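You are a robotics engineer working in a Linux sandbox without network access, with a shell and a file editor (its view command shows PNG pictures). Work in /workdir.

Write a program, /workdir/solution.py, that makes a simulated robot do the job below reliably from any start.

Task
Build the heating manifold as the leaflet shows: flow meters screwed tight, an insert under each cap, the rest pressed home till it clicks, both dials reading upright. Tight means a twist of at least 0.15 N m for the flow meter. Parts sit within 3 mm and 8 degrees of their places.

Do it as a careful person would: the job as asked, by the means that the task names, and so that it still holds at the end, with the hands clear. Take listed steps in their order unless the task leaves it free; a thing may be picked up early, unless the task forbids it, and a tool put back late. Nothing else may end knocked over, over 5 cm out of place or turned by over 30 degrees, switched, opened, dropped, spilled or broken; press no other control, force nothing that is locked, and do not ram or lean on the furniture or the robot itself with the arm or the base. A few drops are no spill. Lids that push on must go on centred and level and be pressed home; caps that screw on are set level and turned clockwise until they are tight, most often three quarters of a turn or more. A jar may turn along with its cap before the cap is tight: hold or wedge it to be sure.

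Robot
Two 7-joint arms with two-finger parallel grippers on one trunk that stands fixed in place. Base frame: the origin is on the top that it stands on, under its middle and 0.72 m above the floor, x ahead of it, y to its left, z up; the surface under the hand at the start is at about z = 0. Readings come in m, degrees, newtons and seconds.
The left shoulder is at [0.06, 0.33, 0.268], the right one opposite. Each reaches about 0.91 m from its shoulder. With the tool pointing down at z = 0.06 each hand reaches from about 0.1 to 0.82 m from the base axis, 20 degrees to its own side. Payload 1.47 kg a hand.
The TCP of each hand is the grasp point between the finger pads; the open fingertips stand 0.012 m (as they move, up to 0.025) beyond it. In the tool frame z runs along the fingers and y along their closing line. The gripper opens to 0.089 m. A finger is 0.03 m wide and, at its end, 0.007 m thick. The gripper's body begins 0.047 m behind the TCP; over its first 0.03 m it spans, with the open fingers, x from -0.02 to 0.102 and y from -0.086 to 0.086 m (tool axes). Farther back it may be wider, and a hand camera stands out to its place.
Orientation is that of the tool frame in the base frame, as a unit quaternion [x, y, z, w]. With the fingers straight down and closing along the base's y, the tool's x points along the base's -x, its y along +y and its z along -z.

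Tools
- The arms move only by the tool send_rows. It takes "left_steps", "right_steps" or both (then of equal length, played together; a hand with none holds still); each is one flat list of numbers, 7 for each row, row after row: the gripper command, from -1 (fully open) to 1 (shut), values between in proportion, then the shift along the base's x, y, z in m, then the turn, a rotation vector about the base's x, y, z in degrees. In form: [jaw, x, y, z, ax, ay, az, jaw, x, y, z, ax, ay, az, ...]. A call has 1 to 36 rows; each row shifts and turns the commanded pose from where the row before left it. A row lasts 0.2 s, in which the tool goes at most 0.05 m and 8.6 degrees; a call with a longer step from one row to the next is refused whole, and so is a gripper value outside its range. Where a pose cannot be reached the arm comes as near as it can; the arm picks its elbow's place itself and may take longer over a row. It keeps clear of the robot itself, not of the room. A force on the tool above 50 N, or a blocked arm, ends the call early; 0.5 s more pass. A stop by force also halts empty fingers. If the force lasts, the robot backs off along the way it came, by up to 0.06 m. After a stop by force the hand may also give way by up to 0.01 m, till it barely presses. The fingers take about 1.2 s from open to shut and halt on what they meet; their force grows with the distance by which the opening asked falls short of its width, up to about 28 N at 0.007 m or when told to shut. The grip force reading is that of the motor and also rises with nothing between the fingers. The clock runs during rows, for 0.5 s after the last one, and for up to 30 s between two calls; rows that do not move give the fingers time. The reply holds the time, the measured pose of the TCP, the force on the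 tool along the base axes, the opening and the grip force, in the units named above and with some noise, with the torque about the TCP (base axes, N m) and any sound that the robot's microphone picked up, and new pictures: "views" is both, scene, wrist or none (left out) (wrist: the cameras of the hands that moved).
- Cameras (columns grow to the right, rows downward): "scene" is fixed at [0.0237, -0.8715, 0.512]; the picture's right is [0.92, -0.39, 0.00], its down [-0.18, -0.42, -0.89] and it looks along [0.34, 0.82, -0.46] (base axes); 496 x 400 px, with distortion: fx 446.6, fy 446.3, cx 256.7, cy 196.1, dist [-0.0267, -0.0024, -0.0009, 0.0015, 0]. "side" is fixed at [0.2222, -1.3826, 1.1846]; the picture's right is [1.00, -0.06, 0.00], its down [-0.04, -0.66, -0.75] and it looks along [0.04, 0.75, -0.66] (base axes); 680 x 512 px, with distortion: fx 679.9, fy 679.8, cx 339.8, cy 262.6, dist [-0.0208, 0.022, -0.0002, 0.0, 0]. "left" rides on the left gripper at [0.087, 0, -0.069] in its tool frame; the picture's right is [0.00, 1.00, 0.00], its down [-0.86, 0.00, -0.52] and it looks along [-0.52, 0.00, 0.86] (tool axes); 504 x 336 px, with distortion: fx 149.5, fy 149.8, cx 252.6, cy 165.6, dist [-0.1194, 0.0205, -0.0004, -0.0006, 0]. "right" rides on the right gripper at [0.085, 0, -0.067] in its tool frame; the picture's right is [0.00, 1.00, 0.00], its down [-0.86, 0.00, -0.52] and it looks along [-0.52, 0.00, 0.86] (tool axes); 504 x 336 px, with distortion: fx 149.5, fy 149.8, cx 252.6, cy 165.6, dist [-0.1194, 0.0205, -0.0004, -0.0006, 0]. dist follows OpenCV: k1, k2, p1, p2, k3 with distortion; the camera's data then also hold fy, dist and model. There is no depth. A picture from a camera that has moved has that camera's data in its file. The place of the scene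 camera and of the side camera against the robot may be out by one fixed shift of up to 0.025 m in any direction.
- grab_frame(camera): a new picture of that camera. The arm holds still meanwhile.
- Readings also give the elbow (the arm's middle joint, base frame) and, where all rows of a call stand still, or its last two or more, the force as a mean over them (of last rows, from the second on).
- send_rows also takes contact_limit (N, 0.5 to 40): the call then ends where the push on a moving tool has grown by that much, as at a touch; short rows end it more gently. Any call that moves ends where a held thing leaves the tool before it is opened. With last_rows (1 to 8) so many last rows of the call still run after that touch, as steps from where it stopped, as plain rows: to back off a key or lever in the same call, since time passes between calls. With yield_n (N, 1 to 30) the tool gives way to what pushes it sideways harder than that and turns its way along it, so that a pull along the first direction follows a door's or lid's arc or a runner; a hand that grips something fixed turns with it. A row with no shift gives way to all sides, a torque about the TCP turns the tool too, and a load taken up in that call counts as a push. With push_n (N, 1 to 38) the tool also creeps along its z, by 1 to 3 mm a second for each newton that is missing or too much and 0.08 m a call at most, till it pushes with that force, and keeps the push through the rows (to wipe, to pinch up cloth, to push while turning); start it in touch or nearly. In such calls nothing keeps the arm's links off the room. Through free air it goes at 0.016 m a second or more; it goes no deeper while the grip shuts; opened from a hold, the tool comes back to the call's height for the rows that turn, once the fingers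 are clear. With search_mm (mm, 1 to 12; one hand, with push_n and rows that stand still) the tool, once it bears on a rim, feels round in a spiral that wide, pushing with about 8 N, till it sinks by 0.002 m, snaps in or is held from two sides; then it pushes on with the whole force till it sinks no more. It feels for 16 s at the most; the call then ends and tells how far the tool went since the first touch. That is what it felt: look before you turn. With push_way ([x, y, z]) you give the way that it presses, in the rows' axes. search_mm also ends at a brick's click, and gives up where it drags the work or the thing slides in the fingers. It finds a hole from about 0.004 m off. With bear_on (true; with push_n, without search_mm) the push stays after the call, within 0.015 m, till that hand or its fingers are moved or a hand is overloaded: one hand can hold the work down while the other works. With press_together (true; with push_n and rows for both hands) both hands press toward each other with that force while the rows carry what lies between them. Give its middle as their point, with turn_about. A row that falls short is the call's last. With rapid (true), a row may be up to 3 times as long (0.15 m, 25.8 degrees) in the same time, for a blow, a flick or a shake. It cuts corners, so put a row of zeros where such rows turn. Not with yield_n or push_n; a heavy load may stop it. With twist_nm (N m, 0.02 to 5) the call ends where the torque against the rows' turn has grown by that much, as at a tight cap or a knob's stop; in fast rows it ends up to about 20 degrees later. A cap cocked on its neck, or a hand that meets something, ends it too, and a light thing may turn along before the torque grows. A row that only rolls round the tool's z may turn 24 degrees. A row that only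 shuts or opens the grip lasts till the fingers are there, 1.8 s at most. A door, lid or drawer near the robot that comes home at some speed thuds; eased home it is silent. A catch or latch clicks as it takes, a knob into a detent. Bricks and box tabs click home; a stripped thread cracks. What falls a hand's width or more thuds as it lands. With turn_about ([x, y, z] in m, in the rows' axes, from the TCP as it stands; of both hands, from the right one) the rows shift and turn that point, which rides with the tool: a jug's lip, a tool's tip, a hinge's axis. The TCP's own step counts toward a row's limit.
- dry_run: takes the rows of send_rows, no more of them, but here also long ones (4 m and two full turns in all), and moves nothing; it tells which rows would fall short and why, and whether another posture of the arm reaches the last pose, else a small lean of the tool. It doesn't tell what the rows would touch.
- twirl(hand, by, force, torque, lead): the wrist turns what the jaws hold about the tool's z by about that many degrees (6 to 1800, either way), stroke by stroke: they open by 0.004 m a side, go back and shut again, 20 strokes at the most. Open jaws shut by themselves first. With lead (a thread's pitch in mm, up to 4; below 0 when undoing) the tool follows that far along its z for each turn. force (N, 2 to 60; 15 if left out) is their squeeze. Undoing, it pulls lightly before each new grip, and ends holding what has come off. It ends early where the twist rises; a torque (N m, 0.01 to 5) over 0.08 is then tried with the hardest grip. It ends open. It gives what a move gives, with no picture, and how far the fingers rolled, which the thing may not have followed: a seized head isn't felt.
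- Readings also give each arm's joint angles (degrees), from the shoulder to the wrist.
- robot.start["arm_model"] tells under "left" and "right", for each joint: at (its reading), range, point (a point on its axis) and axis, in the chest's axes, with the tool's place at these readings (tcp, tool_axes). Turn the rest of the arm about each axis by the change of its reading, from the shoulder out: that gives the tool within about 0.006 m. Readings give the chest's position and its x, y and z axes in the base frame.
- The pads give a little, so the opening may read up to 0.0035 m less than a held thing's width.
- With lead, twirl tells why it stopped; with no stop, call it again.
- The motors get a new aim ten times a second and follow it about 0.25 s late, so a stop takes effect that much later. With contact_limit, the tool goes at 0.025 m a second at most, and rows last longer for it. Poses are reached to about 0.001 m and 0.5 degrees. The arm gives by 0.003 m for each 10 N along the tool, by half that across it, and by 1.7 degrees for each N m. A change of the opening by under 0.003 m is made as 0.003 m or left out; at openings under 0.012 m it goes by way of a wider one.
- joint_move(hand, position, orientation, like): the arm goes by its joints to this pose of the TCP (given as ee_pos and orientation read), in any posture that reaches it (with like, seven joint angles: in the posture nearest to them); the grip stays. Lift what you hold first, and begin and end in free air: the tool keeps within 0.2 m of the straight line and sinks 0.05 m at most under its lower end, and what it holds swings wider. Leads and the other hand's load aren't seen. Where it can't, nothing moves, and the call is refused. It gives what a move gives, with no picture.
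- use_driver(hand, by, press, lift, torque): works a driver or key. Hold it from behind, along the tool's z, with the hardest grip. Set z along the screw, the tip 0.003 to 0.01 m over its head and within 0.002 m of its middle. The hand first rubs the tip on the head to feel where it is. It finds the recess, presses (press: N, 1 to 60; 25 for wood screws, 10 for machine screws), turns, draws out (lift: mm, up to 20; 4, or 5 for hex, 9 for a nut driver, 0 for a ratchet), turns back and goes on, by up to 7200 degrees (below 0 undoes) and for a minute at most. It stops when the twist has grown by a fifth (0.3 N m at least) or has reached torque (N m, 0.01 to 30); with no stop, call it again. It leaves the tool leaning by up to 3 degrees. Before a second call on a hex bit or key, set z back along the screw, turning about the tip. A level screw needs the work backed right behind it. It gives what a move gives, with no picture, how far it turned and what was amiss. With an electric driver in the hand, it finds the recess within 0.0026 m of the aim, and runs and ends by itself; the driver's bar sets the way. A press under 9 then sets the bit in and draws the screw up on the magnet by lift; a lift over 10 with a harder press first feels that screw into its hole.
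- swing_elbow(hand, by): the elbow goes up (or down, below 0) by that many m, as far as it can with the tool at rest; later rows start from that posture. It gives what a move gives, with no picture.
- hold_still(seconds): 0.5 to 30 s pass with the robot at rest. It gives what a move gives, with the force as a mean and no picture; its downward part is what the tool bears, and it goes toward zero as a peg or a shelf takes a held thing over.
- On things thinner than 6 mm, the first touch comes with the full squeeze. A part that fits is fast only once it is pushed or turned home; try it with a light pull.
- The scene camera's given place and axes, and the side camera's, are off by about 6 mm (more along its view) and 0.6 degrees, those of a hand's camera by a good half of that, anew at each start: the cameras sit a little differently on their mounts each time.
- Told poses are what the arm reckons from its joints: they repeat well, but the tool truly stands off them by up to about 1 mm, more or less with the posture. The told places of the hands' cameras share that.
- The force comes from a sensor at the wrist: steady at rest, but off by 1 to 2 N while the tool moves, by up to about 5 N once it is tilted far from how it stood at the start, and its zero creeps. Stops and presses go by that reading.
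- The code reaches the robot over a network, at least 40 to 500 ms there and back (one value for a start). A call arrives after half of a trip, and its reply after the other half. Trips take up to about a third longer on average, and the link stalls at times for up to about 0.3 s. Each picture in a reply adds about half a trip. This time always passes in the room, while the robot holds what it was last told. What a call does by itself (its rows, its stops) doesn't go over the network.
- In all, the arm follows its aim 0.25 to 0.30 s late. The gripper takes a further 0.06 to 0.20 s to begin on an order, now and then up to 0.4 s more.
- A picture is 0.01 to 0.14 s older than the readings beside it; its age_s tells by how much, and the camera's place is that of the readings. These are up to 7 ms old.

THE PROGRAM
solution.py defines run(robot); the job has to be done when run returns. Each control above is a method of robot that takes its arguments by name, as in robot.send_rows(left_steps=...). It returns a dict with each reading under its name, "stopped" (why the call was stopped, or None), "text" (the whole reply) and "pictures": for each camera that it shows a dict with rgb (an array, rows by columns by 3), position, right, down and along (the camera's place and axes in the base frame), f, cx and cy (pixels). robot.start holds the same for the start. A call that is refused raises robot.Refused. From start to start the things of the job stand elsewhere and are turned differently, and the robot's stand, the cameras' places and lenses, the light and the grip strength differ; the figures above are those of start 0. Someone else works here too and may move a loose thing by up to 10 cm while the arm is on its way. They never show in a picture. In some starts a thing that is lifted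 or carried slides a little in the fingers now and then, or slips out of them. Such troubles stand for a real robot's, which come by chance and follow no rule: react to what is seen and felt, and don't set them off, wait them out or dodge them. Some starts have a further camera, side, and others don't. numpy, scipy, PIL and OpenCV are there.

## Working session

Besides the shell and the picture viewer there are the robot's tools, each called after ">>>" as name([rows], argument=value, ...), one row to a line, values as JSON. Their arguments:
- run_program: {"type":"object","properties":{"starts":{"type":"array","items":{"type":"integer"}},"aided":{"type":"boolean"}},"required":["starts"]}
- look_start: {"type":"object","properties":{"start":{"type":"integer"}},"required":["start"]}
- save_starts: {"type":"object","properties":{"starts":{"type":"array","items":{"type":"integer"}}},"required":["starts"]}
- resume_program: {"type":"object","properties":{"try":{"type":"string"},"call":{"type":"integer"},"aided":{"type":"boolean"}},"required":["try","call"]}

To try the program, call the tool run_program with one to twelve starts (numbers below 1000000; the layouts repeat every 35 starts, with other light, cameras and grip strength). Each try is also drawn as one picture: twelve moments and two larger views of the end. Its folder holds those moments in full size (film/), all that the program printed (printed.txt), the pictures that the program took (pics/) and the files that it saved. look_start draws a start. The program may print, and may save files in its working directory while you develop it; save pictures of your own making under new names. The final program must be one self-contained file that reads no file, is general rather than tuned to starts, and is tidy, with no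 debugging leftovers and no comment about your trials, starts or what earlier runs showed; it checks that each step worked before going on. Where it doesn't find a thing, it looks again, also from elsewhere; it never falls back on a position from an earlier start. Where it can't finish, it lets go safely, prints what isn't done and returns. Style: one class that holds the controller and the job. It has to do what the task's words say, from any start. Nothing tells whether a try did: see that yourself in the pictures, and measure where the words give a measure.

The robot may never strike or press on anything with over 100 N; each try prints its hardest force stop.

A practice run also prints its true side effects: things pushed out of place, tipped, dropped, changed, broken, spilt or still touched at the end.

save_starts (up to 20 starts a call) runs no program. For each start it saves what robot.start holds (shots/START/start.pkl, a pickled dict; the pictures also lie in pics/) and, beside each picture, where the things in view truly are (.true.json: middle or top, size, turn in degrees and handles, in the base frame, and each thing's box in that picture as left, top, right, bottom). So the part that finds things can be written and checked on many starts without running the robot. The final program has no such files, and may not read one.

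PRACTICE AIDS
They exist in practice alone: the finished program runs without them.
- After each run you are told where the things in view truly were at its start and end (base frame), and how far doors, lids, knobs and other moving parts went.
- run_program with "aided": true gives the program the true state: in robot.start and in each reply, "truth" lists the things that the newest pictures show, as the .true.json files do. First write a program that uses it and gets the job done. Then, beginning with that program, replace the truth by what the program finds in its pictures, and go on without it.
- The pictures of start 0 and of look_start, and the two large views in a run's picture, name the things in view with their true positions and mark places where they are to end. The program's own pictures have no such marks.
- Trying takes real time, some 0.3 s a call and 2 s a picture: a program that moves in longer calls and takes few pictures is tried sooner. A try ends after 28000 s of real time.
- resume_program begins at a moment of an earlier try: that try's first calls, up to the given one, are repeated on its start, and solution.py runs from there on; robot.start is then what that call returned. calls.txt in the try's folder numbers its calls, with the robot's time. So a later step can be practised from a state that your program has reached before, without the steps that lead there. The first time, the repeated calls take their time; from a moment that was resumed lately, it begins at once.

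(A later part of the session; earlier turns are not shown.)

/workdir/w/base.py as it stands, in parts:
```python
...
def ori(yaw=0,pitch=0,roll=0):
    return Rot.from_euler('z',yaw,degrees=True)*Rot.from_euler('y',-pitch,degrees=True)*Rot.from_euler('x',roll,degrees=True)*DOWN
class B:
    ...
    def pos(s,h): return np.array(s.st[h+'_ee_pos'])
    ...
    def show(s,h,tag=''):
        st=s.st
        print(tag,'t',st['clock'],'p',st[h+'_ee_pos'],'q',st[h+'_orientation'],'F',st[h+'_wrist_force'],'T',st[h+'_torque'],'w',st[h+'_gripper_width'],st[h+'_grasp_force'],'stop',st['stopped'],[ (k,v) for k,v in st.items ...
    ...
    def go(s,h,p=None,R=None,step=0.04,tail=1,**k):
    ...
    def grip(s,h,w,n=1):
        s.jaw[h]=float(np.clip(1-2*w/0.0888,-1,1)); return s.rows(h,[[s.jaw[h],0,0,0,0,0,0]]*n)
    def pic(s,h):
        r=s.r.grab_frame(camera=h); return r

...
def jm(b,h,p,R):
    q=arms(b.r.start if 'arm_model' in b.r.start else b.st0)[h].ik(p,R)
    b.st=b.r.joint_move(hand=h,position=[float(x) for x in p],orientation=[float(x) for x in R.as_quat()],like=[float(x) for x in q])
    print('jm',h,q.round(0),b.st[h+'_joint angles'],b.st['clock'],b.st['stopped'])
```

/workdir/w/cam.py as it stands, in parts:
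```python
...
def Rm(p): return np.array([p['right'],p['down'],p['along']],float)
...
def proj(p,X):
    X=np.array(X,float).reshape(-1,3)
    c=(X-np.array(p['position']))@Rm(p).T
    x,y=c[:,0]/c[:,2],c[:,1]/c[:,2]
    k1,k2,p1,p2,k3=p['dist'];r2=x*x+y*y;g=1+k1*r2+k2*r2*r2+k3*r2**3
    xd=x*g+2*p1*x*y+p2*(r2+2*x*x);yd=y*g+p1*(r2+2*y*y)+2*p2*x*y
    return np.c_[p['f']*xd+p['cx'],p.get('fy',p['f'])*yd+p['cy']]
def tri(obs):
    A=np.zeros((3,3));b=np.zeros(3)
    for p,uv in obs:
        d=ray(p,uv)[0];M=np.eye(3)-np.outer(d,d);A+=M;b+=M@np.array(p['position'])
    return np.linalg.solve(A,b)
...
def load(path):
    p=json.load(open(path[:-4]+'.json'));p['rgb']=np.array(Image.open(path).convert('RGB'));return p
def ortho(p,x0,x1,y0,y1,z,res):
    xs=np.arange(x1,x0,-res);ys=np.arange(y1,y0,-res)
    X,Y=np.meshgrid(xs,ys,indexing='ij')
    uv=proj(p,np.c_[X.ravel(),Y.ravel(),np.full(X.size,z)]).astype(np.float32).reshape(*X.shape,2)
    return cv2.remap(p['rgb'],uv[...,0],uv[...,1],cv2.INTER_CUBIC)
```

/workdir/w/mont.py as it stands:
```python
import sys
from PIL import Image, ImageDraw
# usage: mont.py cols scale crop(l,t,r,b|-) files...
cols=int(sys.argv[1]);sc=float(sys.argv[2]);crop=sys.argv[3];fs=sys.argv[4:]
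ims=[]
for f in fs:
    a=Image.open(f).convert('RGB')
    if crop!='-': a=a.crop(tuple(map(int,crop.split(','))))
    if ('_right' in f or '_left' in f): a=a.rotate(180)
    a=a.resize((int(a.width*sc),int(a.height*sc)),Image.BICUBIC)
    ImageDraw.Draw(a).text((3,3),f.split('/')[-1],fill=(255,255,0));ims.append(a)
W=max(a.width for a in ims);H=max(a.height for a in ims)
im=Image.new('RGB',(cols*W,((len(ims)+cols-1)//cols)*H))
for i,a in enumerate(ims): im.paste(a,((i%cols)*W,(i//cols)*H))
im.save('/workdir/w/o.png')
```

View /workdir/w/o.png

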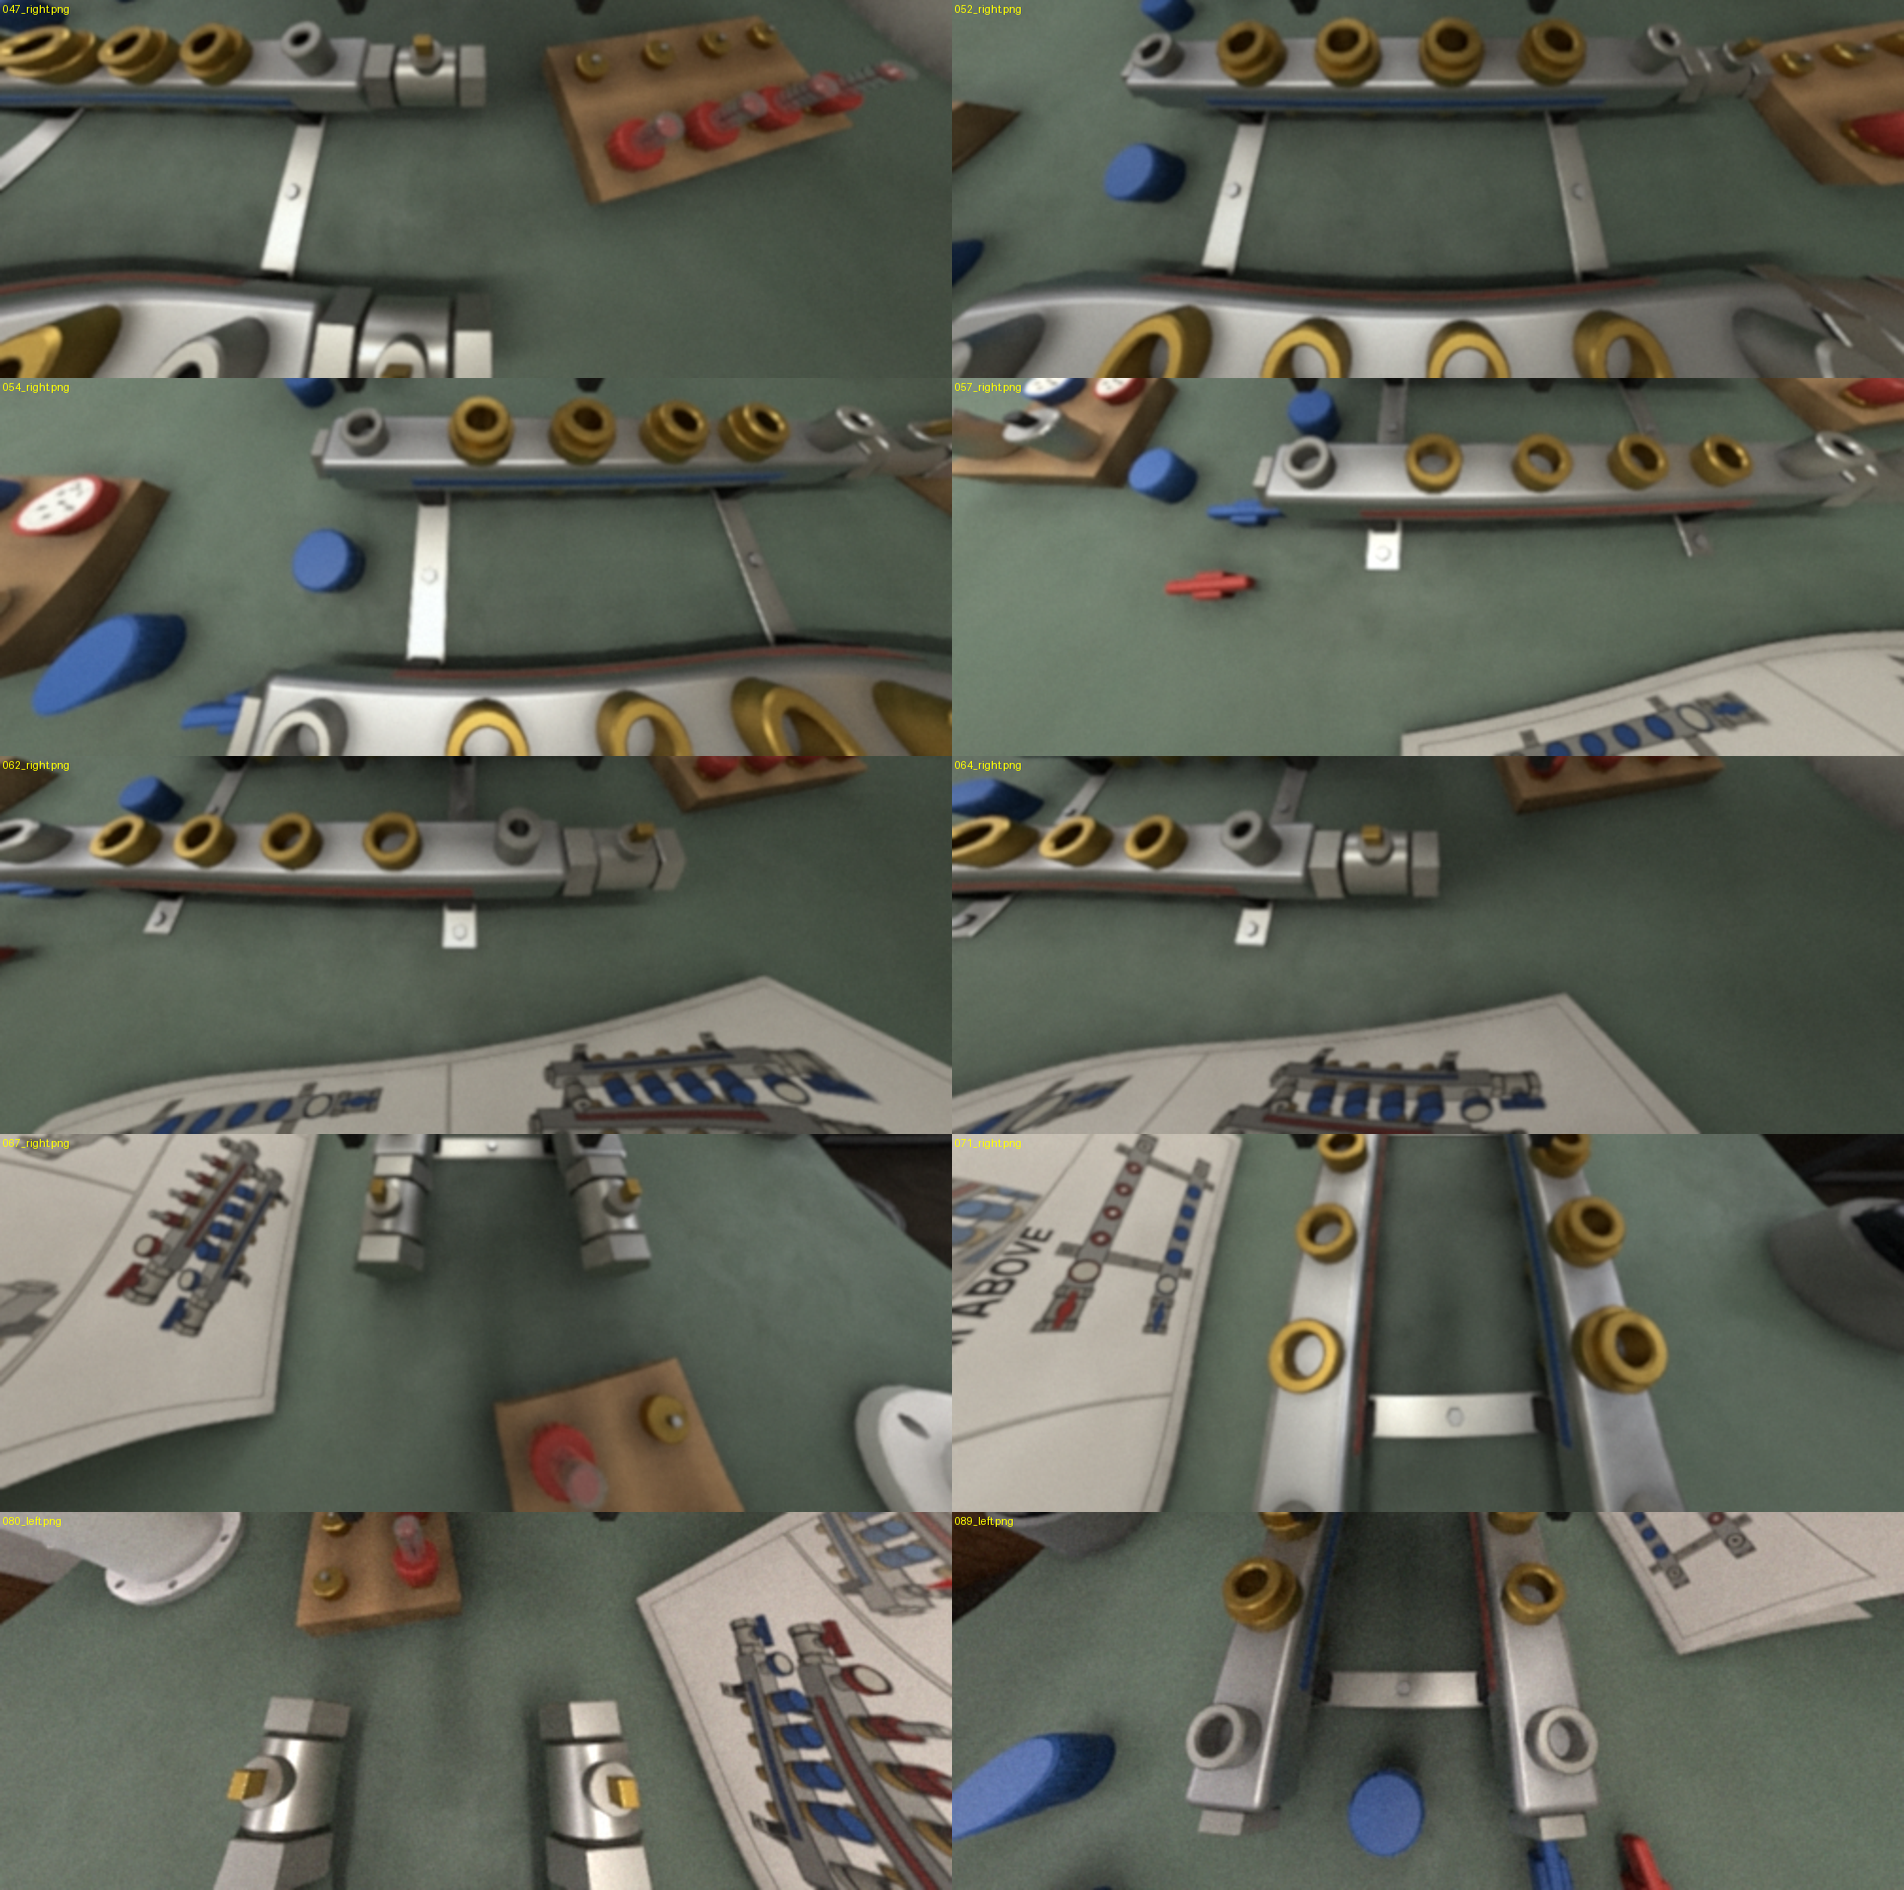

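```bash
cd /workdir/w; cat > t1.py <<'E'
from cam import *
np.set_printoptions(precision=4,suppress=True)
P='../runs/005_start0/pics/'
names=['047_right','052_right','054_right','057_right','062_right','064_right','067_right','071_right','080_left','089_left']
V=[load(P+n+'.png') for n in names]
def o(x,y):
    i=int(x//957)+2*int(y//380)
    return (V[i],(503.5-(x%957)/1.9,199.5-(y%380)/1.9))
for n,pts in dict(far4=[(1441,458),(490,752),(1544,1598)],near4=[(485,420),(1247,41),(1256,1593)],nearvent=[(362,427),(1218,1747),(1157,50)],farvent=[(1315,459),(1574,1750),(302,745)],
  fartherm=[(520,832),(1246,833),(1846,449)],neartherm=[(298,39),(1672,38),(857,421)],farspin=[(1379,836),(630,1803),(379,1192)],nearspin=[(425,42),(240,1794),(635,1192)],
  far1=[(395,837),(1156,840),(1628,348)],bolt=[(431,578),(1240,191),(1412,1696)],barcorner=[(270,682),(1604,1815),(1283,452)]).items():
    print(n,tri([o(*p) for p in pts]))
E
python3 t1.py
```

```text
far4 [ 0.3844 -0.1262  0.0749]
near4 [ 0.2565 -0.1245  0.0786]
nearvent [ 0.2545 -0.1884  0.0698]
farvent [ 0.3849 -0.1867  0.0731]
fartherm [0.3819 0.0985 0.0742]
neartherm [0.2518 0.0968 0.0749]
farspin [0.3878 0.1658 0.0831]
nearspin [0.2693 0.168  0.0909]
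far1 [0.3795 0.0373 0.0646]
bolt [ 0.3213 -0.1556  0.0035]
barcorner [ 0.3792 -0.2035  0.0772]
```

```bash
cd /workdir/w; cat > fit1.py <<'E'
from cam import *
import glob
from scipy.optimize import least_squares
from scipy.spatial.transform import Rotation as Rot
from scipy.ndimage import map_coordinates, gaussian_filter
np.set_printoptions(precision=4,suppress=True,linewidth=160)
fs=[f for f in sorted(glob.glob('../runs/005_start0/pics/*.png')) if int(f.split('/')[-1][:3])>=47]
fs+=[f'../runs/004_start0/pics/0{n}_right.png' for n in (27,29,32,34,37,39,42,44,49,54)]
V=[load(f) for f in fs]
for v,f in zip(V,fs):
    v['h']=int('left' in f); v['g']=gaussian_filter(v['rgb'].astype(float),(0.6,0.6,0))
par=dict(x=0.319,y=-0.0425,yaw=0,gap=0.13,pitch=0.055,yv=-0.145,yt=0.141,zf=0.073,zn=0.079,zv=0.072,zt=0.075,rfo=0.013,rfi=0.008,rno=0.012,rni=0.007,rvo=0.011,rvi=0.007,rto=0.010,rti=0.005)
for h in (0,1):
    for k in range(6): par[f'c{h}{k}']=0
keys=list(par)
def cam(v,p):
    c=[p[f'c{v["h"]}{k}'] for k in range(6)];R=Rm(v)
    w=dict(v);w['position']=np.array(v['position'])+np.array(c[:3])@R
    w['right'],w['down'],w['along']=Rot.from_rotvec(c[3:]).as_matrix()@R
    return w
def circles(p):
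    C=[]
    for s,z,ro,ri in ((1,'zf','rfo','rfi'),(-1,'zn','rno','rni')):
        for i in range(4):
            for r in (ro,ri): C.append((s*p['gap']/2,(i-1.5)*p['pitch'],p[z],p[r],r[-1]))
        for y,z,ro,ri in (('yv','zv','rvo','rvi'),('yt','zt','rto','rti')):
            for r in (ro,ri): C.append((s*p['gap']/2,p[y],p[z],p[r],r[-1]))
    c,s=np.cos(p['yaw']),np.sin(p['yaw'])
    return np.array([(p['x']+c*a-s*b,p['y']+s*a+c*b,z,r) for a,b,z,r,_ in C]),[k[-1] for k in C]
ang=np.linspace(0,2*np.pi,24,endpoint=False);E=np.c_[np.cos(ang),np.sin(ang),0*ang]
def pts(p):
    C,_=circles(p);return C[:,None,:3]+C[:,None,3:]*E
for it in range(14):
    obs=[];X=pts(par);C,kind=circles(par)
    w=2.5 if it<4 else 1.5
    ts=np.arange(-w,w+.01,.25)
    for v in V:
        c=cam(v,par);uv=proj(c,X).reshape(len(X),-1,2)
        d=(X-c['position']);dist=np.linalg.norm(d,axis=2);cosang=(d@c['along'])/dist
        t=np.roll(uv,-1,1)-np.roll(uv,1,1);n=np.stack([t[...,1],-t[...,0]],-1);n/=np.linalg.norm(n,axis=2)[...,None]
        facing=(E*d/dist[...,None]).sum(2)
        inner=np.array([k=='i' for k in kind])[:,None]
        ok=(uv[...,0]>5)&(uv[...,0]<498)&(uv[...,1]>5)&(uv[...,1]<183)&(cosang>0.6)&(dist<0.2)&(d[...,2]/dist<-0.6)&np.where(inner,True,facing>0.0)
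        idx=np.argwhere(ok)
        if not len(idx): continue
        U=uv[ok];N=n[ok];S=U[:,None]+N[:,None]*ts[None,:,None]
        g=0
        for ch in range(3):
            f=lambda o: map_coordinates(v['g'][...,ch],[S[...,1]+o*N[:,None,1],S[...,0]+o*N[:,None,0]],order=1)
            g=g+(f(.6)-f(-.6))**2
        k=g.argmax(1);good=(k>0)&(k<len(ts)-1)&(g.max(1)>150)
        obs.append((v,idx[good],(U+N*ts[k][:,None])[good],N[good]))
    free=keys if it>=2 else [k for k in keys if k[0] not in 'r']
    def res(x):
        p=dict(par);p.update(zip(free,x));X=pts(p);r=[]
        for v,idx,U,N in obs: r.append(((proj(cam(v,p),X[idx[:,0],idx[:,1]])-U)*N).sum(1))
        r.append([p[f'c{h}{k}']/(0.003 if k<3 else 0.007) for h in (0,1) for k in range(6)])
        return np.concatenate(r)
    s=least_squares(res,[par[k] for k in free],loss='soft_l1',f_scale=0.4,x_scale=0.001,max_nfev=8)
    par.update(zip(free,s.x));print(it,len(s.fun),np.median(np.abs(s.fun)))
print({k:round(float(v)*1000,2) for k,v in par.items()})
pickle.dump(par,open('par0.pkl','wb'))
ims=[]
for v in (V[2],V[4],V[10],V[16]):
    im=cv2.resize(v['rgb'][:200,60:440],None,fx=2.5,fy=2.5,interpolation=cv2.INTER_CUBIC)
    for u in proj(cam(v,par),pts(par)):
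        cv2.circle(im,(int((u[0]-60+.5)*2.5),int((u[1]+.5)*2.5)),0,(255,0,255),-1)
    ims.append(im)
Image.fromarray(np.vstack([np.hstack(ims[:2]),np.hstack(ims[2:])])).save('o.png')
E
time python3 fit1.py
```

```text
0 1360 0.9450312914642337
1 1437 0.8657930420088947
2 1507 0.7312217888993268
3 1618 0.6339999715251713
4 1386 0.4517417527694275
5 1416 0.4302600233570582
6 1436 0.45418954689192903
7 1467 0.4742235829685398
8 1483 0.45507291453955934
9 1506 0.44737147830613744
10 1543 0.44697069451822724
11 1563 0.4629093930720295
12 1596 0.476095061509053
13 1589 0.4553742083043517
{'x': 320.08, 'y': -43.98, 'yaw': 1.78, 'gap': 130.53, 'pitch': 54.9, 'yv': -145.15, 'yt': 144.44, 'zf': 67.41, 'zn': 73.67, 'zv': 68.15, 'zt': 75.09, 'rfo': 14.0, 'rfi': 8.62, 'rno': 13.53, 'rni': 7.92, 'rvo': 11.39, 'rvi': 7.01, 'rto': 10.68, 'rti': 4.35, 'c00': 0.36, 'c01': -2.0, 'c02': -1.04, 'c03': 2.42, 'c04': 5.29, 'c05': -0.11, 'c10': -0.31, 'c11': -5.33, 'c12': -2.35, 'c13': 35.4, 'c14': 2.06, 'c15': 13.03}
real	0m5.259s
user	0m8.058s
sys	0m0.302s
```

View /workdir/w/o.png

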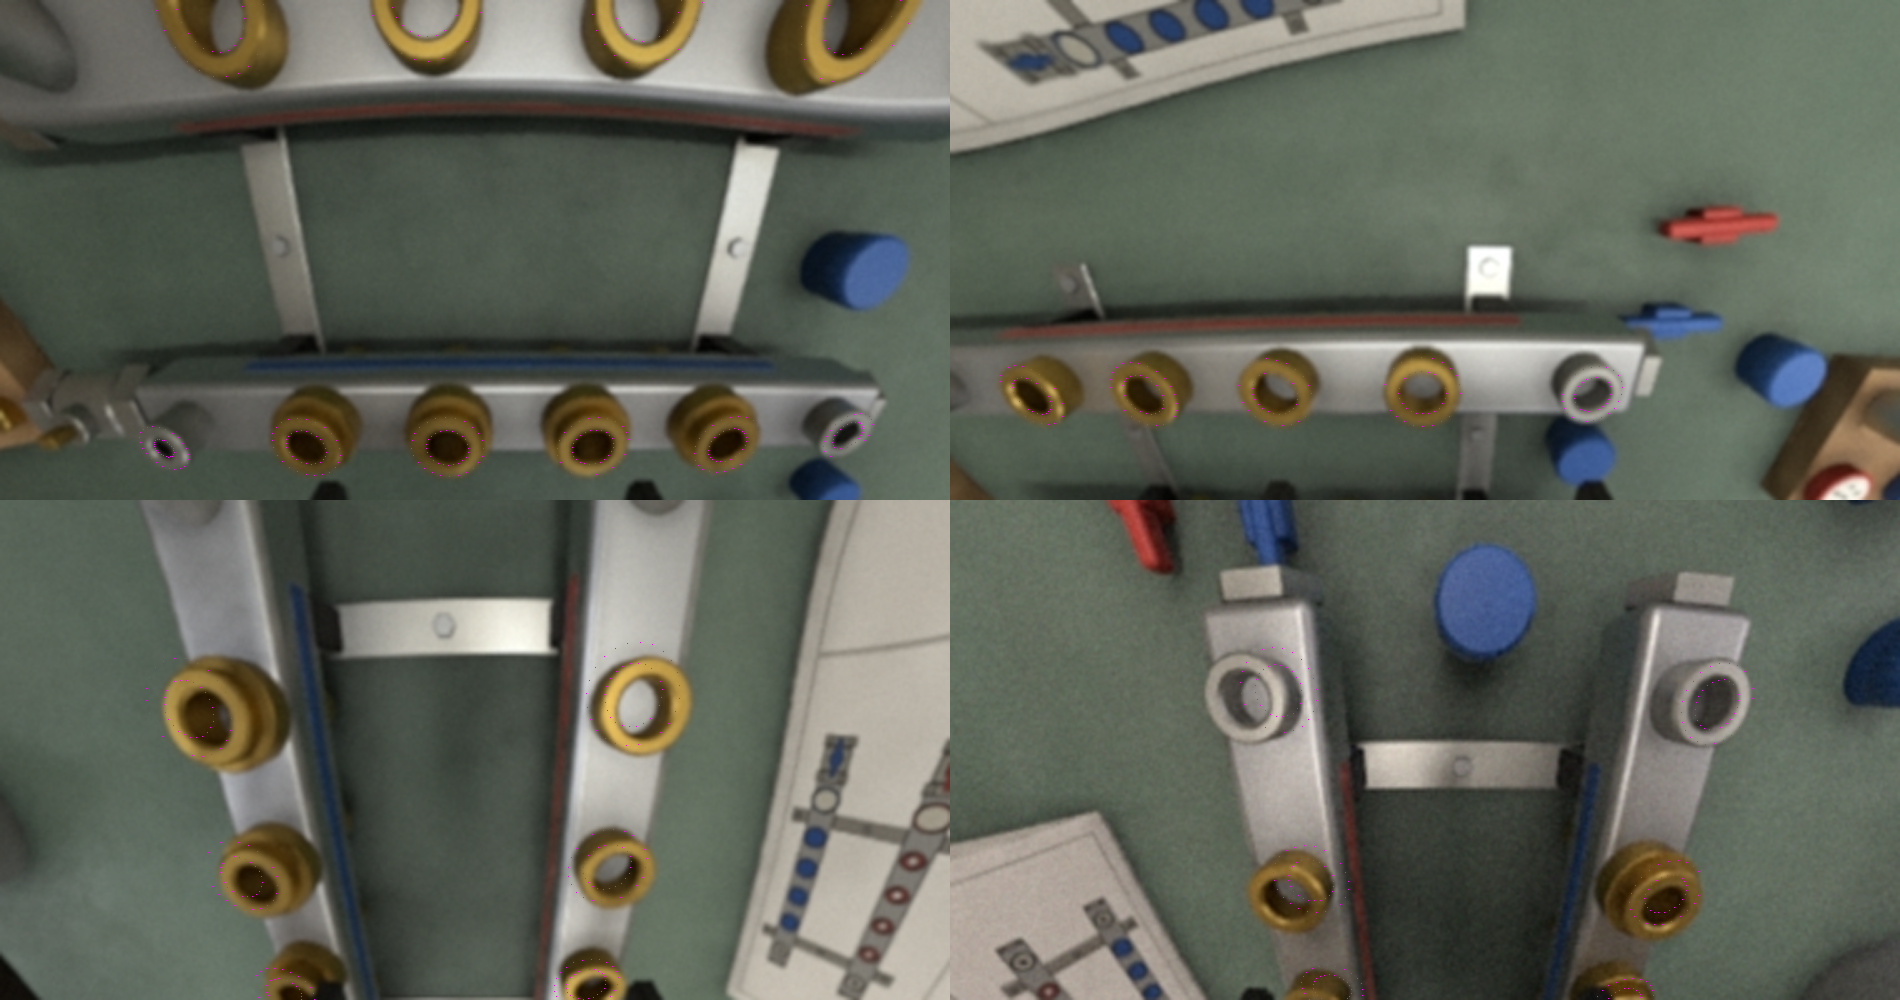

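```bash
cd /workdir; cat w/base.py > solution.py; cat >> solution.py <<'E'
def touch(b,h,x,y,z0,z1,tag,R=None):
    b.go(h,[x,y,z0],R); b.go(h,[x,y,z1],step=0.002,tail=0,contact_limit=2.0); b.show(h,tag); b.go(h,[x,y,z0])
def run(robot):
    b=B(robot)
    L,h='left','right'
    jm(b,L,[0.40,0.25,0.30],ori(90))
    jm(b,h,[0.40,-0.15,0.22],ori(-90))
    # observer: right hand looks along +y
    Robs=Rot.from_euler('x',80,degrees=True)*ori(-90)
    b.go(h,[0.36,-0.06,0.17],Robs); b.show(h); print(b.st['right_joint angles'])
    b.go(L,[0.36,0.12,0.22],ori(180)); b.pic(h); b.grip(L,0.04); b.pic(h); b.grip(L,0.0); b.pic(h)
    b.go(L,[0.36,0.12,0.22],ori(90)); b.pic(h)
    b.go(h,[0.36,-0.16,0.2],Robs)
    for tag,x,y,z0,z1 in (('table',0.32,0.3-0.33,0.06,0.01),('far',0.385,-0.044+0.0275,0.11,0.08),('near',0.255,-0.044+0.0825,0.11,0.08),('therm',0.385,0.101,0.115,0.08),('spindle',0.385,0.166,0.13,0.09),('bar',0.385,0.072,0.11,0.06),('block',0.265,0.305,0.07,0.03)):
        b.go(L,[b.pos(L)[0],b.pos(L)[1],0.14]); b.go(L,[x,y,0.14],ori(180) if tag=='bar' else ori(100) if tag=='block' else ori(90)); touch(b,L,x,y,z0,z1,tag)
    b.go(L,[0.265,0.305,0.14])
    b.go(h,[0.36,-0.02,0.15],Robs)
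    for (x,y,z,w) in ((0.301,0.284,0.055,0.027),(0.242,0.273,0.052,0.022)):
        b.go(L,[x,y,0.14],ori(100)); b.grip(L,w+0.012); b.go(L,[x,y,z+0.03]); b.pic(L); b.go(L,[x,y,z],step=0.01); b.show(L); b.pic(L)
        b.grip(L,0); b.show(L,'gripped'); b.go(L,[x,y,z+0.03],step=0.005); b.show(L,'lift'); b.go(L,[x,y,0.14]); b.pic(L)
        b.go(L,[0.36,0.03,0.25],ori(180)); b.show(L); b.pic(h)
        b.go(L,[0.36,0.2,0.25]); b.go(L,[x,y,0.14],ori(100)); b.go(L,[x,y,z+0.03]); b.go(L,[x,y,z],step=0.003,contact_limit=3); b.show(L,'back'); b.grip(L,w+0.012); b.go(L,[x,y,0.14])
E
```

```text
(no output)
```

>>> run_program(starts=[0])

```text
start 0: the program ran to its end; ended at 162 s after 85 calls; force stops 0; side effects: pressed on wall right with the arm or base; picture: runs/006_start0/film.png
truly, at the start (base frame, m): valve insert middle [0.213, 0.435, 0.024], turned -80.0 degrees; valve insert middle [0.222, 0.381, 0.024], turned -80.0 degrees; valve insert middle [0.232, 0.327, 0.024], turned -80.0 degrees; valve insert middle [0.242, 0.273, 0.024], turned -80.0 degrees; flow meter middle [0.272, 0.446, 0.044], turned -80.0 degrees; blue valve cap middle [0.121, -0.211, 0.015], turned -55.0 degrees; flow meter middle [0.281, 0.392, 0.044], turned -80.0 degrees; blue valve cap middle [0.168, -0.277, 0.015], turned -72.0 degrees; flow meter middle [0.291, 0.338, 0.044], turned -80.0 degrees; blue valve cap middle [0.373, -0.331, 0.015], turned -66.0 degrees; flow meter middle [0.301, 0.284, 0.044], turned -80.0 degrees; blue valve cap middle [0.318, -0.218, 0.015], turned -97.0 degrees; air vent middle [0.355, -0.408, 0.043], turned -92.0 degrees; red thermometer middle [0.293, -0.406, 0.023], turned -92.0 degrees; red handle middle [0.446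, -0.265, 0.01], turned -82.0 degrees; air vent middle [0.353, -0.48, 0.043], turned -92.0 degrees
truly, at the end (base frame, m): valve insert middle [0.213, 0.435, 0.024], turned -80.0 degrees; valve insert middle [0.223, 0.381, 0.024], turned -80.0 degrees; valve insert middle [0.232, 0.327, 0.024], turned -80.0 degrees; valve insert middle [0.242, 0.272, 0.024], turned -69.0 degrees; flow meter middle [0.272, 0.446, 0.044], turned -80.0 degrees; blue valve cap middle [0.121, -0.211, 0.015], turned -55.0 degrees; flow meter middle [0.282, 0.392, 0.044], turned -80.0 degrees; blue valve cap middle [0.168, -0.277, 0.015], turned -72.0 degrees; flow meter middle [0.291, 0.338, 0.044], turned -80.0 degrees; blue valve cap middle [0.373, -0.331, 0.015], turned -66.0 degrees; flow meter middle [0.301, 0.284, 0.044], turned -79.0 degrees; blue valve cap middle [0.318, -0.218, 0.015], turned -97.0 degrees; air vent middle [0.355, -0.408, 0.043], turned -92.0 degrees; red thermometer middle [0.293, -0.406, 0.023], turned -92.0 degrees; red handle middle [0.446, -0.265, 0.01], turned -82.0 degrees; air vent middle [0.353, -0.48, 0.043], turned -92.0 degrees
 as much as was asked; the commanded pose now lies on the row's line, as far along as the tool got [('stopped in row 14 (left hand)', "the force on the tool changed by as much as was asked; the commanded pose now lies on the row's line, as far along as the tool got")]
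block t 89.7 p [0.2653, 0.3048, 0.0485] q [0.766, -0.643, 0.0, -0.003] F [-0.2, 0.3, 0.6] T [-0.05, 0.0, 0.0] w 0.0 20.8 stop stopped in row 14 (left hand): the force on the tool changed by as much as was asked; the commanded pose now lies on the row's line, as far along as the tool got [('stopped in row 14 (left hand)', "the force on the tool changed by as much as was asked; the commanded pose now lies on the row's line, as far along as the tool got")]
 t 102.6 p [0.301, 0.2837, 0.0556] q [0.766, -0.643, 0.001, 0.002] F [0.3, 0.0, 0.2] T [-0.01, 0.03, 0.01] w 0.0387 0.0 stop None []
gripped t 105.0 p [0.301, 0.2837, 0.0557] q [0.766, -0.643, 0.001, 0.002] F [0.3, 0.2, 0.1] T [-0.05, 0.04, 0.0] w 0.0269 28.1 stop None []
lift t 107.4 p [0.3012, 0.2835, 0.0849] q [0.766, -0.643, 0.001, 0.002] F [0.1, 0.2, -0.8] T [-0.04, 0.0, 0.0] w 0.0269 28.0 stop None []
 t 113.3 p [0.3597, 0.0301, 0.2503] q [1.0, 0.002, -0.001, 0.002] F [0.1, 0.2, -0.7] T [-0.04, -0.01, -0.01] w 0.0269 28.0 stop None []
back t 123.8 p [0.3019, 0.2844, 0.0663] q [0.767, -0.642, 0.002, -0.001] F [0.0, 0.2, -0.7] T [-0.03, 0.01, -0.01] w 0.0269 27.3 stop stopped in row 9 (left hand): the force on the tool changed by as much as was asked; the commanded pose now lies on the row's line, as far along as the tool got [('stopped in row 9 (left hand)', "the force on the tool changed by as much as was asked; the commanded pose now lies on the row's line, as far along as the tool got")]
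 t 134.5 p [0.2422, 0.2736, 0.0521] q [0.764, -0.645, -0.002, 0.001] F [0.2, 0.0, -0.2] T [-0.02, 0.01, 0.0] w 0.0336 0.0 stop None []
gripped t 136.8 p [0.242, 0.2736, 0.0519] q [0.764, -0.645, -0.002, 0.001] F [0.1, 0.2, 0.1] T [-0.01, 0.0, 0.01] w 0.0221 28.2 stop None []
lift t 139.3 p [0.2425, 0.273, 0.0823] q [0.764, -0.645, -0.002, 0.001] F [0.2, 0.1, -0.3] T [-0.03, 0.01, -0.01] w 0.0221 28.2 stop None []
 t 145.0 p [0.3605, 0.0297, 0.2499] q [1.0, 0.001, 0.0, 0.001] F [0.4, 0.5, -0.6] T [-0.09, 0.04, 0.0] w 0.0221 28.0 stop None []
back t 157.2 p [0.2416, 0.2729, 0.0525] q [0.818, -0.575, 0.006, -0.001] F [0.2, 0.0, -0.5] T [-0.01, 0.02, 0.0] w 0.0221 27.5 stop None [('hardest press of base, trunk or arm so far', '73 N'), ('stops so far', 1)]
```

```bash
cd /workdir/w; P=../runs/006_start0; cut -c1-170 $P/printed.txt | head -14; F=($(ls $P/pics/*.png | tail -n +5)); echo ${#F[@]}; python3 mont.py 4 0.95 - ${F[@]}
```

```text
jm left [ 13. -25.   0. 129.  -0.  76. -77.] [13.8, -25.0, -0.5, 129.2, -0.1, 76.0, -76.6] 2.2 None
jm right [ 28. -16.   0. 135.   0.  61. -62.] [26.5, -15.8, 1.4, 134.7, 0.3, 60.9, -62.3] 5.0 None
 t 8.4 p [0.3604, -0.0603, 0.1707] q [0.542, 0.542, 0.455, -0.454] F [0.3, -0.7, 1.4] T [-0.19, 0.0, 0.03] w 0.0888 0.0 stop None []
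[44.2, 1.1, -36.1, 154.4, 93.5, 78.1, -154.9]
table t 32.7 p [0.3208, -0.0293, 0.0392] q [0.707, -0.707, 0.001, 0.001] F [0.8, -0.1, 0.5] T [-0.01, 0.09, 0.01] w 0.0 21.1 stop stopped in row 13 (left hand): the force
far t 41.0 p [0.3853, -0.0164, 0.1014] q [-0.707, 0.707, -0.001, 0.0] F [0.3, -0.1, 0.0] T [0.01, 0.03, 0.01] w 0.0 20.8 stop stopped in row 7 (left hand): the force on t
near t 48.9 p [0.255, 0.0379, 0.1074] q [0.708, -0.706, -0.003, -0.003] F [0.2, 0.2, 0.8] T [-0.01, 0.04, -0.01] w 0.0 21.0 stop stopped in row 4 (left hand): the force o
therm t 57.1 p [0.3843, 0.1, 0.1093] q [-0.707, 0.708, 0.001, -0.001] F [-0.4, 0.0, 1.0] T [0.04, -0.01, 0.01] w 0.0 20.6 stop stopped in row 5 (left hand): the force on 
spindle t 66.5 p [0.3852, 0.1653, 0.1063] q [-0.707, 0.708, 0.0, -0.001] F [-0.2, 0.5, 0.6] T [-0.04, 0.02, 0.01] w 0.0 20.8 stop stopped in row 14 (left hand): the force
bar t 78.2 p [0.3845, 0.0722, 0.0875] q [1.0, 0.0, 0.001, 0.001] F [0.3, 0.3, 0.8] T [-0.03, 0.06, 0.01] w 0.0 20.6 stop stopped in row 14 (left hand): the force on the t
block t 89.7 p [0.2653, 0.3048, 0.0485] q [0.766, -0.643, 0.0, -0.003] F [-0.2, 0.3, 0.6] T [-0.05, 0.0, 0.0] w 0.0 20.8 stop stopped in row 14 (left hand): the force on 
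 t 102.6 p [0.301, 0.2837, 0.0556] q [0.766, -0.643, 0.001, 0.002] F [0.3, 0.0, 0.2] T [-0.01, 0.03, 0.01] w 0.0387 0.0 stop None []
gripped t 105.0 p [0.301, 0.2837, 0.0557] q [0.766, -0.643, 0.001, 0.002] F [0.3, 0.2, 0.1] T [-0.05, 0.04, 0.0] w 0.0269 28.1 stop None []
lift t 107.4 p [0.3012, 0.2835, 0.0849] q [0.766, -0.643, 0.001, 0.002] F [0.1, 0.2, -0.8] T [-0.04, 0.0, 0.0] w 0.0269 28.0 stop None []
12
```

View /workdir/w/o.png

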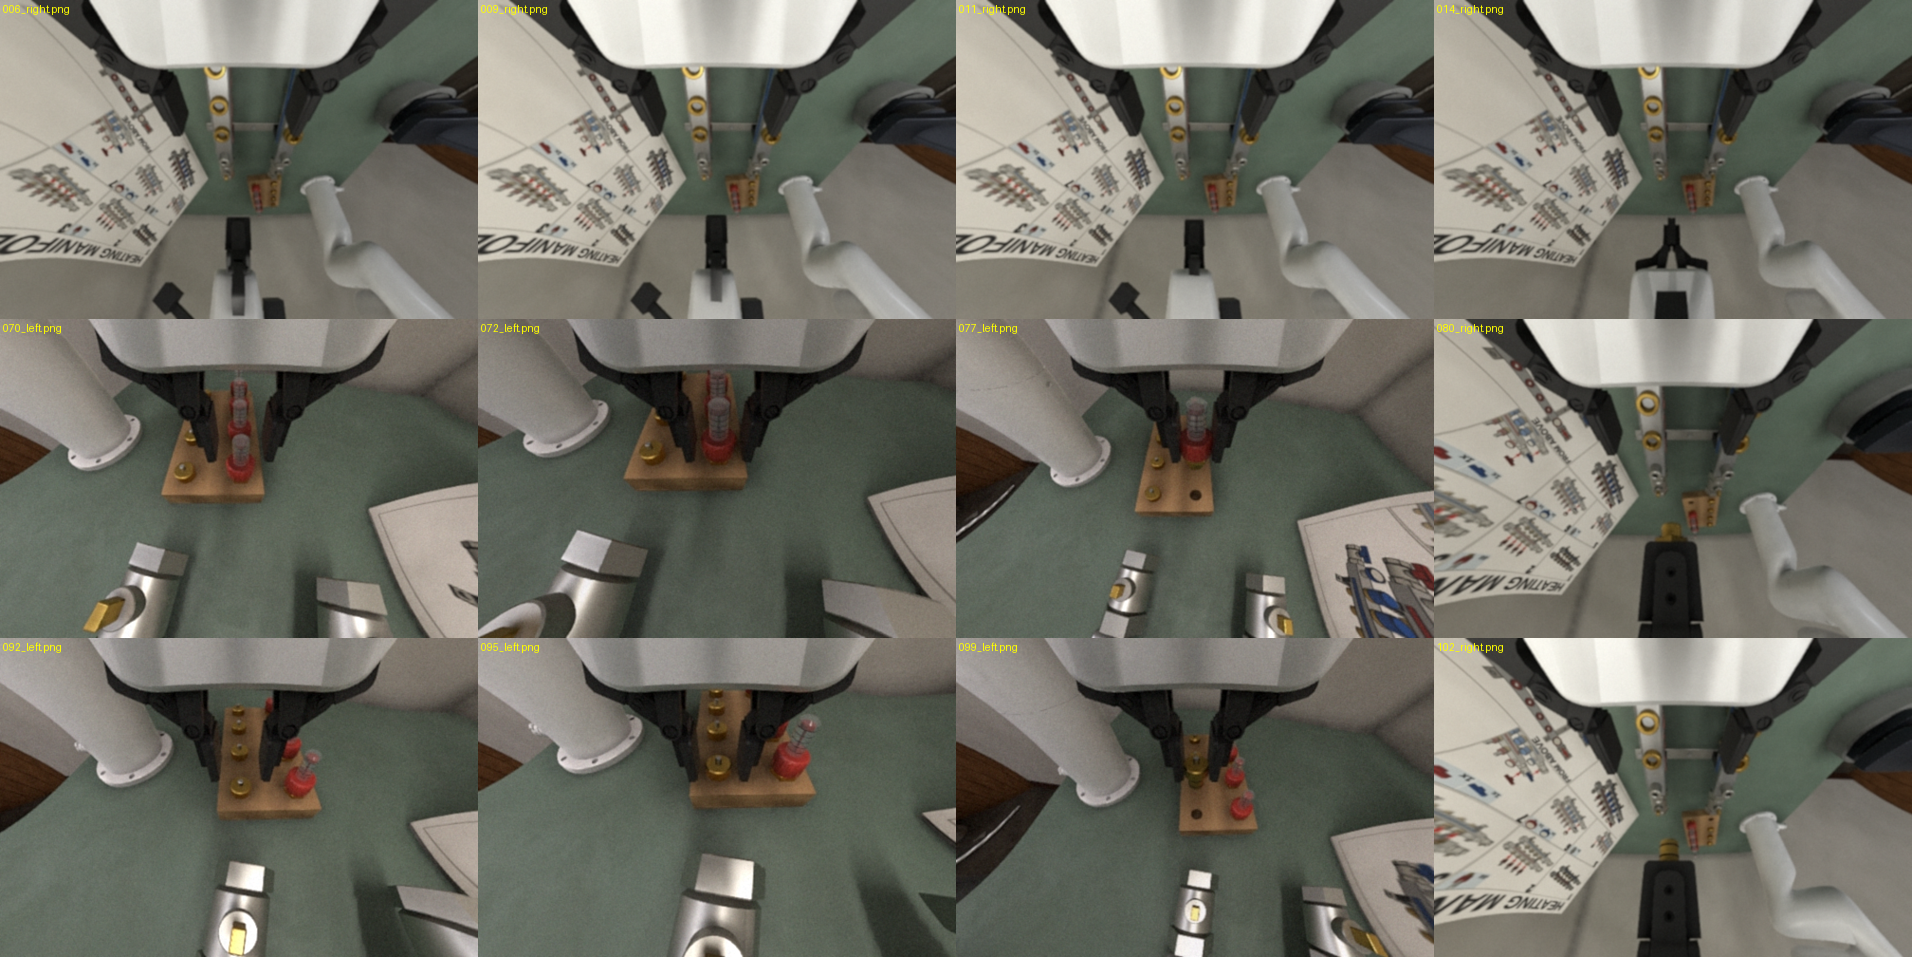

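```bash
cd /workdir/w; cat > t2.py <<'E'
from cam import *
import glob
np.set_printoptions(precision=3,suppress=True,linewidth=160)
def ring(res,ro,ri):
    n=int(0.03/res);y,x=np.mgrid[-n:n+1,-n:n+1]*res;r=np.hypot(x,y)
    a=(r<ro)*1.;b=((r>ro+0.004)&(r<0.026))*1.
    return (a/a.sum()-b/b.sum()).astype(np.float32)
out={}
for s in range(35):
    st=pickle.load(open(f'../shots/{s}/start.pkl','rb'))
    res=0.003;row=[s];acc=0;wt=0
    for h in ('left','right'):
        p=dict(st['pictures'][h]);rgb=p['rgb'].astype(np.float32)
        body=np.median(rgb[305:330,190:320].reshape(-1,3),0)
        top=rgb[:150].reshape(-1,3)*(body.mean()/body);g=top[(top[:,1]>1.08*top[:,0])&(top[:,1]>1.08*top[:,2])]
        t=np.median(g,0)
        noise=np.std((rgb-cv2.GaussianBlur(rgb,(0,0),1.5))[305:330,200:300])
        row+=[int(body.mean()),(body/body[1]).round(2)[[0,2]].tolist(),int(t[1]),(t/t[1]).round(2)[[0,2]].tolist(),round(float(noise),1)]
        rgb*=body.mean()/body
        y=np.clip((np.minimum(rgb[...,0],1.3*rgb[...,1])-rgb[...,2])/(rgb.max(2)+15),0,1);y[262:]=0
        p['rgb']=y;o=ortho(p,0.1,0.6,-0.6,0.7,0.07,res)
        acc=np.maximum(acc,cv2.filter2D(o,-1,ring(res,0.014,0)))
    best=(-1,)
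    for yaw in range(-10,11,1):
        c,sn=np.cos(np.radians(yaw)),np.sin(np.radians(yaw));S=0
        for a in (-.065,.065):
            for b in (-.0825,-.0275,.0275,.0825):
                dx,dy=c*a-sn*b,sn*a+c*b
                S=S+cv2.warpAffine(acc,np.float32([[1,0,dy/res],[0,1,dx/res]]),acc.shape[::-1])
        i,j=np.unravel_index(S.argmax(),S.shape)
        if S.max()>best[0]: best=(S.max()/1,0.6-i*res,0.7-j*res,yaw)
    out[s]=best[1:]
    print(*row,np.array(best))
pickle.dump(out,open('man.pkl','wb'))
E
python3 t2.py 2>&1 | sed 's/0\.\([0-9][0-9]\)[0-9]\{6,\}/0.\1/g; s/1\.\([0-9][0-9]\)[0-9]\{6,\}/1.\1/g'
```

```text
0 115 [1.03, 0.98] 89 [0.87, 0.87] 2.0 119 [1.0, 0.99] 100 [0.87, 0.87] 1.0 [ 3.072  0.324 -0.044  0.   ]
1 128 [0.98, 1.02] 78 [0.87, 0.89] 1.4 136 [1.02, 1.02] 99 [0.87, 0.87] 2.1 [ 3.126  0.315 -0.098 -1.   ]
2 122 [0.99, 0.98] 90 [0.88, 0.88] 1.2 118 [1.02, 0.97] 99 [0.87, 0.88] 1.7 [ 3.06   0.333 -0.098  0.   ]
3 139 [1.03, 0.94] 91 [0.88, 0.87] 2.0 128 [0.98, 0.94] 119 [0.92, 0.87] 0.7 [ 2.615  0.321  0.208 -1.   ]
4 118 [0.99, 0.93] 98 [0.87, 0.89] 1.9 122 [1.0, 0.94] 130 [0.88, 0.89] 0.7 [3.195 0.324 0.307 0.   ]
5 148 [1.04, 1.08] 103 [0.89, 0.88] 1.5 106 [1.00, 0.98] 89 [0.89, 0.87] 0.7 [2.853 0.315 0.007 0.   ]
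6 134 [1.04, 0.89] 88 [0.88, 0.88] 1.1 152 [1.04, 0.92] 109 [0.88, 0.89] 0.8 [ 3.053  0.321 -0.092  0.   ]
7 103 [1.03, 0.97] 83 [0.87, 0.87] 0.6 122 [1.07, 0.94] 95 [0.88, 0.88] 0.8 [ 2.971  0.321 -0.047  0.   ]
8 101 [1.01, 0.92] 73 [0.88, 0.87] 2.1 98 [1.0, 0.93] 103 [0.92, 0.87] 0.8 [2.771 0.327 0.205 0.   ]
9 112 [1.01, 1.0] 84 [0.85, 0.88] 0.8 106 [0.98, 1.0] 99 [0.88, 0.89] 1.5 [2.981 0.324 0.298 0.   ]
10 84 [1.01, 0.91] 67 [0.87, 0.88] 1.7 90 [1.00, 0.93] 78 [0.87, 0.89] 0.6 [ 3.111  0.324  0.004 -1.   ]
11 138 [1.03, 1.00] 91 [0.86, 0.87] 0.7 152 [1.02, 0.99] 148 [0.88, 0.91] 4.6 [2.984 0.33  0.214 1.   ]
12 101 [1.03, 0.87] 92 [0.91, 0.88] 1.3 104 [1.08, 0.88] 110 [0.91, 0.88] 0.7 [ 3.126  0.324  0.01  -1.   ]
13 130 [1.00, 0.94] 105 [0.88, 0.86] 1.0 120 [1.01, 0.97] 129 [0.92, 0.86] 1.0 [2.432 0.327 0.304 0.   ]
14 108 [1.03, 0.99] 92 [0.87, 0.87] 1.0 124 [0.99, 0.97] 115 [0.91, 0.87] 1.1 [2.81  0.327 0.301 0.   ]
15 140 [1.01, 1.01] 113 [0.87, 0.87] 1.3 120 [0.98, 1.01] 121 [0.89, 0.87] 1.5 [2.842 0.318 0.307 1.   ]
16 131 [1.04, 1.03] 96 [0.85, 0.87] 0.6 92 [1.01, 1.02] 84 [0.87, 0.87] 1.6 [2.858 0.324 0.301 0.   ]
17 117 [1.05, 0.89] 102 [0.88, 0.89] 1.6 114 [1.01, 0.93] 113 [0.91, 0.88] 1.8 [ 2.947  0.327  0.121 -1.   ]
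18 119 [1.0, 0.99] 91 [0.87, 0.87] 0.6 125 [1.00, 1.01] 118 [0.87, 0.87] 0.8 [ 3.093  0.324 -0.194 -1.   ]
19 120 [1.02, 1.00] 90 [0.88, 0.86] 1.2 113 [1.02, 0.99] 106 [0.91, 0.87] 1.3 [2.72  0.327 0.205 0.   ]
20 141 [1.03, 0.95] 98 [0.88, 0.88] 1.9 138 [1.03, 0.95] 113 [0.87, 0.88] 1.3 [ 3.101  0.327 -0.089  0.   ]
21 184 [1.07, 0.95] 100 [0.86, 0.88] 0.9 141 [0.99, 1.0] 111 [0.87, 0.91] 0.8 [ 2.769  0.324  0.103 -1.   ]
22 103 [0.98, 0.94] 92 [0.88, 0.87] 1.7 141 [0.99, 0.99] 130 [0.91, 0.87] 1.9 [ 2.763  0.321 -0.047  0.   ]
23 123 [1.09, 0.93] 88 [0.87, 0.89] 0.9 111 [1.04, 0.94] 104 [0.87, 0.89] 1.3 [ 3.252  0.321 -0.092  0.   ]
24 169 [1.02, 0.98] 115 [0.87, 0.89] 1.0 138 [1.0, 0.97] 113 [0.88, 0.91] 0.8 [ 3.064  0.324 -0.089 -1.   ]
25 129 [1.09, 0.94] 82 [0.87, 0.87] 2.2 93 [1.08, 0.92] 93 [0.87, 0.91] 0.6 [2.846 0.327 0.202 0.   ]
26 116 [0.99, 0.95] 96 [0.91, 0.87] 1.3 126 [1.01, 0.94] 110 [0.89, 0.87] 1.2 [ 2.568  0.327 -0.191  0.   ]
27 126 [0.99, 0.98] 97 [0.87, 0.88] 1.1 132 [0.98, 1.01] 104 [0.89, 0.85] 0.9 [2.922 0.321 0.01  0.   ]
28 165 [1.02, 0.98] 104 [0.87, 0.87] 1.6 128 [1.04, 0.94] 117 [0.87, 0.89] 0.7 [ 2.683  0.324  0.109 -1.   ]
29 116 [1.05, 0.95] 90 [0.87, 0.88] 2.0 109 [0.95, 0.98] 108 [0.91, 0.92] 1.3 [2.666 0.33  0.208 1.   ]
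30 137 [0.99, 1.03] 90 [0.86, 0.88] 1.7 128 [0.95, 0.99] 115 [0.89, 0.89] 1.7 [2.852 0.327 0.205 1.   ]
31 116 [1.03, 0.95] 81 [0.85, 0.89] 1.1 105 [0.95, 0.99] 93 [0.87, 0.89] 1.8 [2.96  0.33  0.307 1.   ]
32 135 [1.00, 1.0] 87 [0.86, 0.87] 0.7 119 [1.00, 0.99] 91 [0.87, 0.88] 1.5 [2.915 0.321 0.208 0.   ]
33 125 [1.01, 0.98] 73 [0.87, 0.89] 0.8 142 [1.05, 0.93] 111 [0.86, 0.91] 0.7 [ 3.171  0.318 -0.092  0.   ]
34 147 [1.05, 0.91] 100 [0.87, 0.88] 1.1 107 [1.03, 0.92] 91 [0.87, 0.88] 0.8 [ 2.656  0.324  0.205 -1.   ]
```

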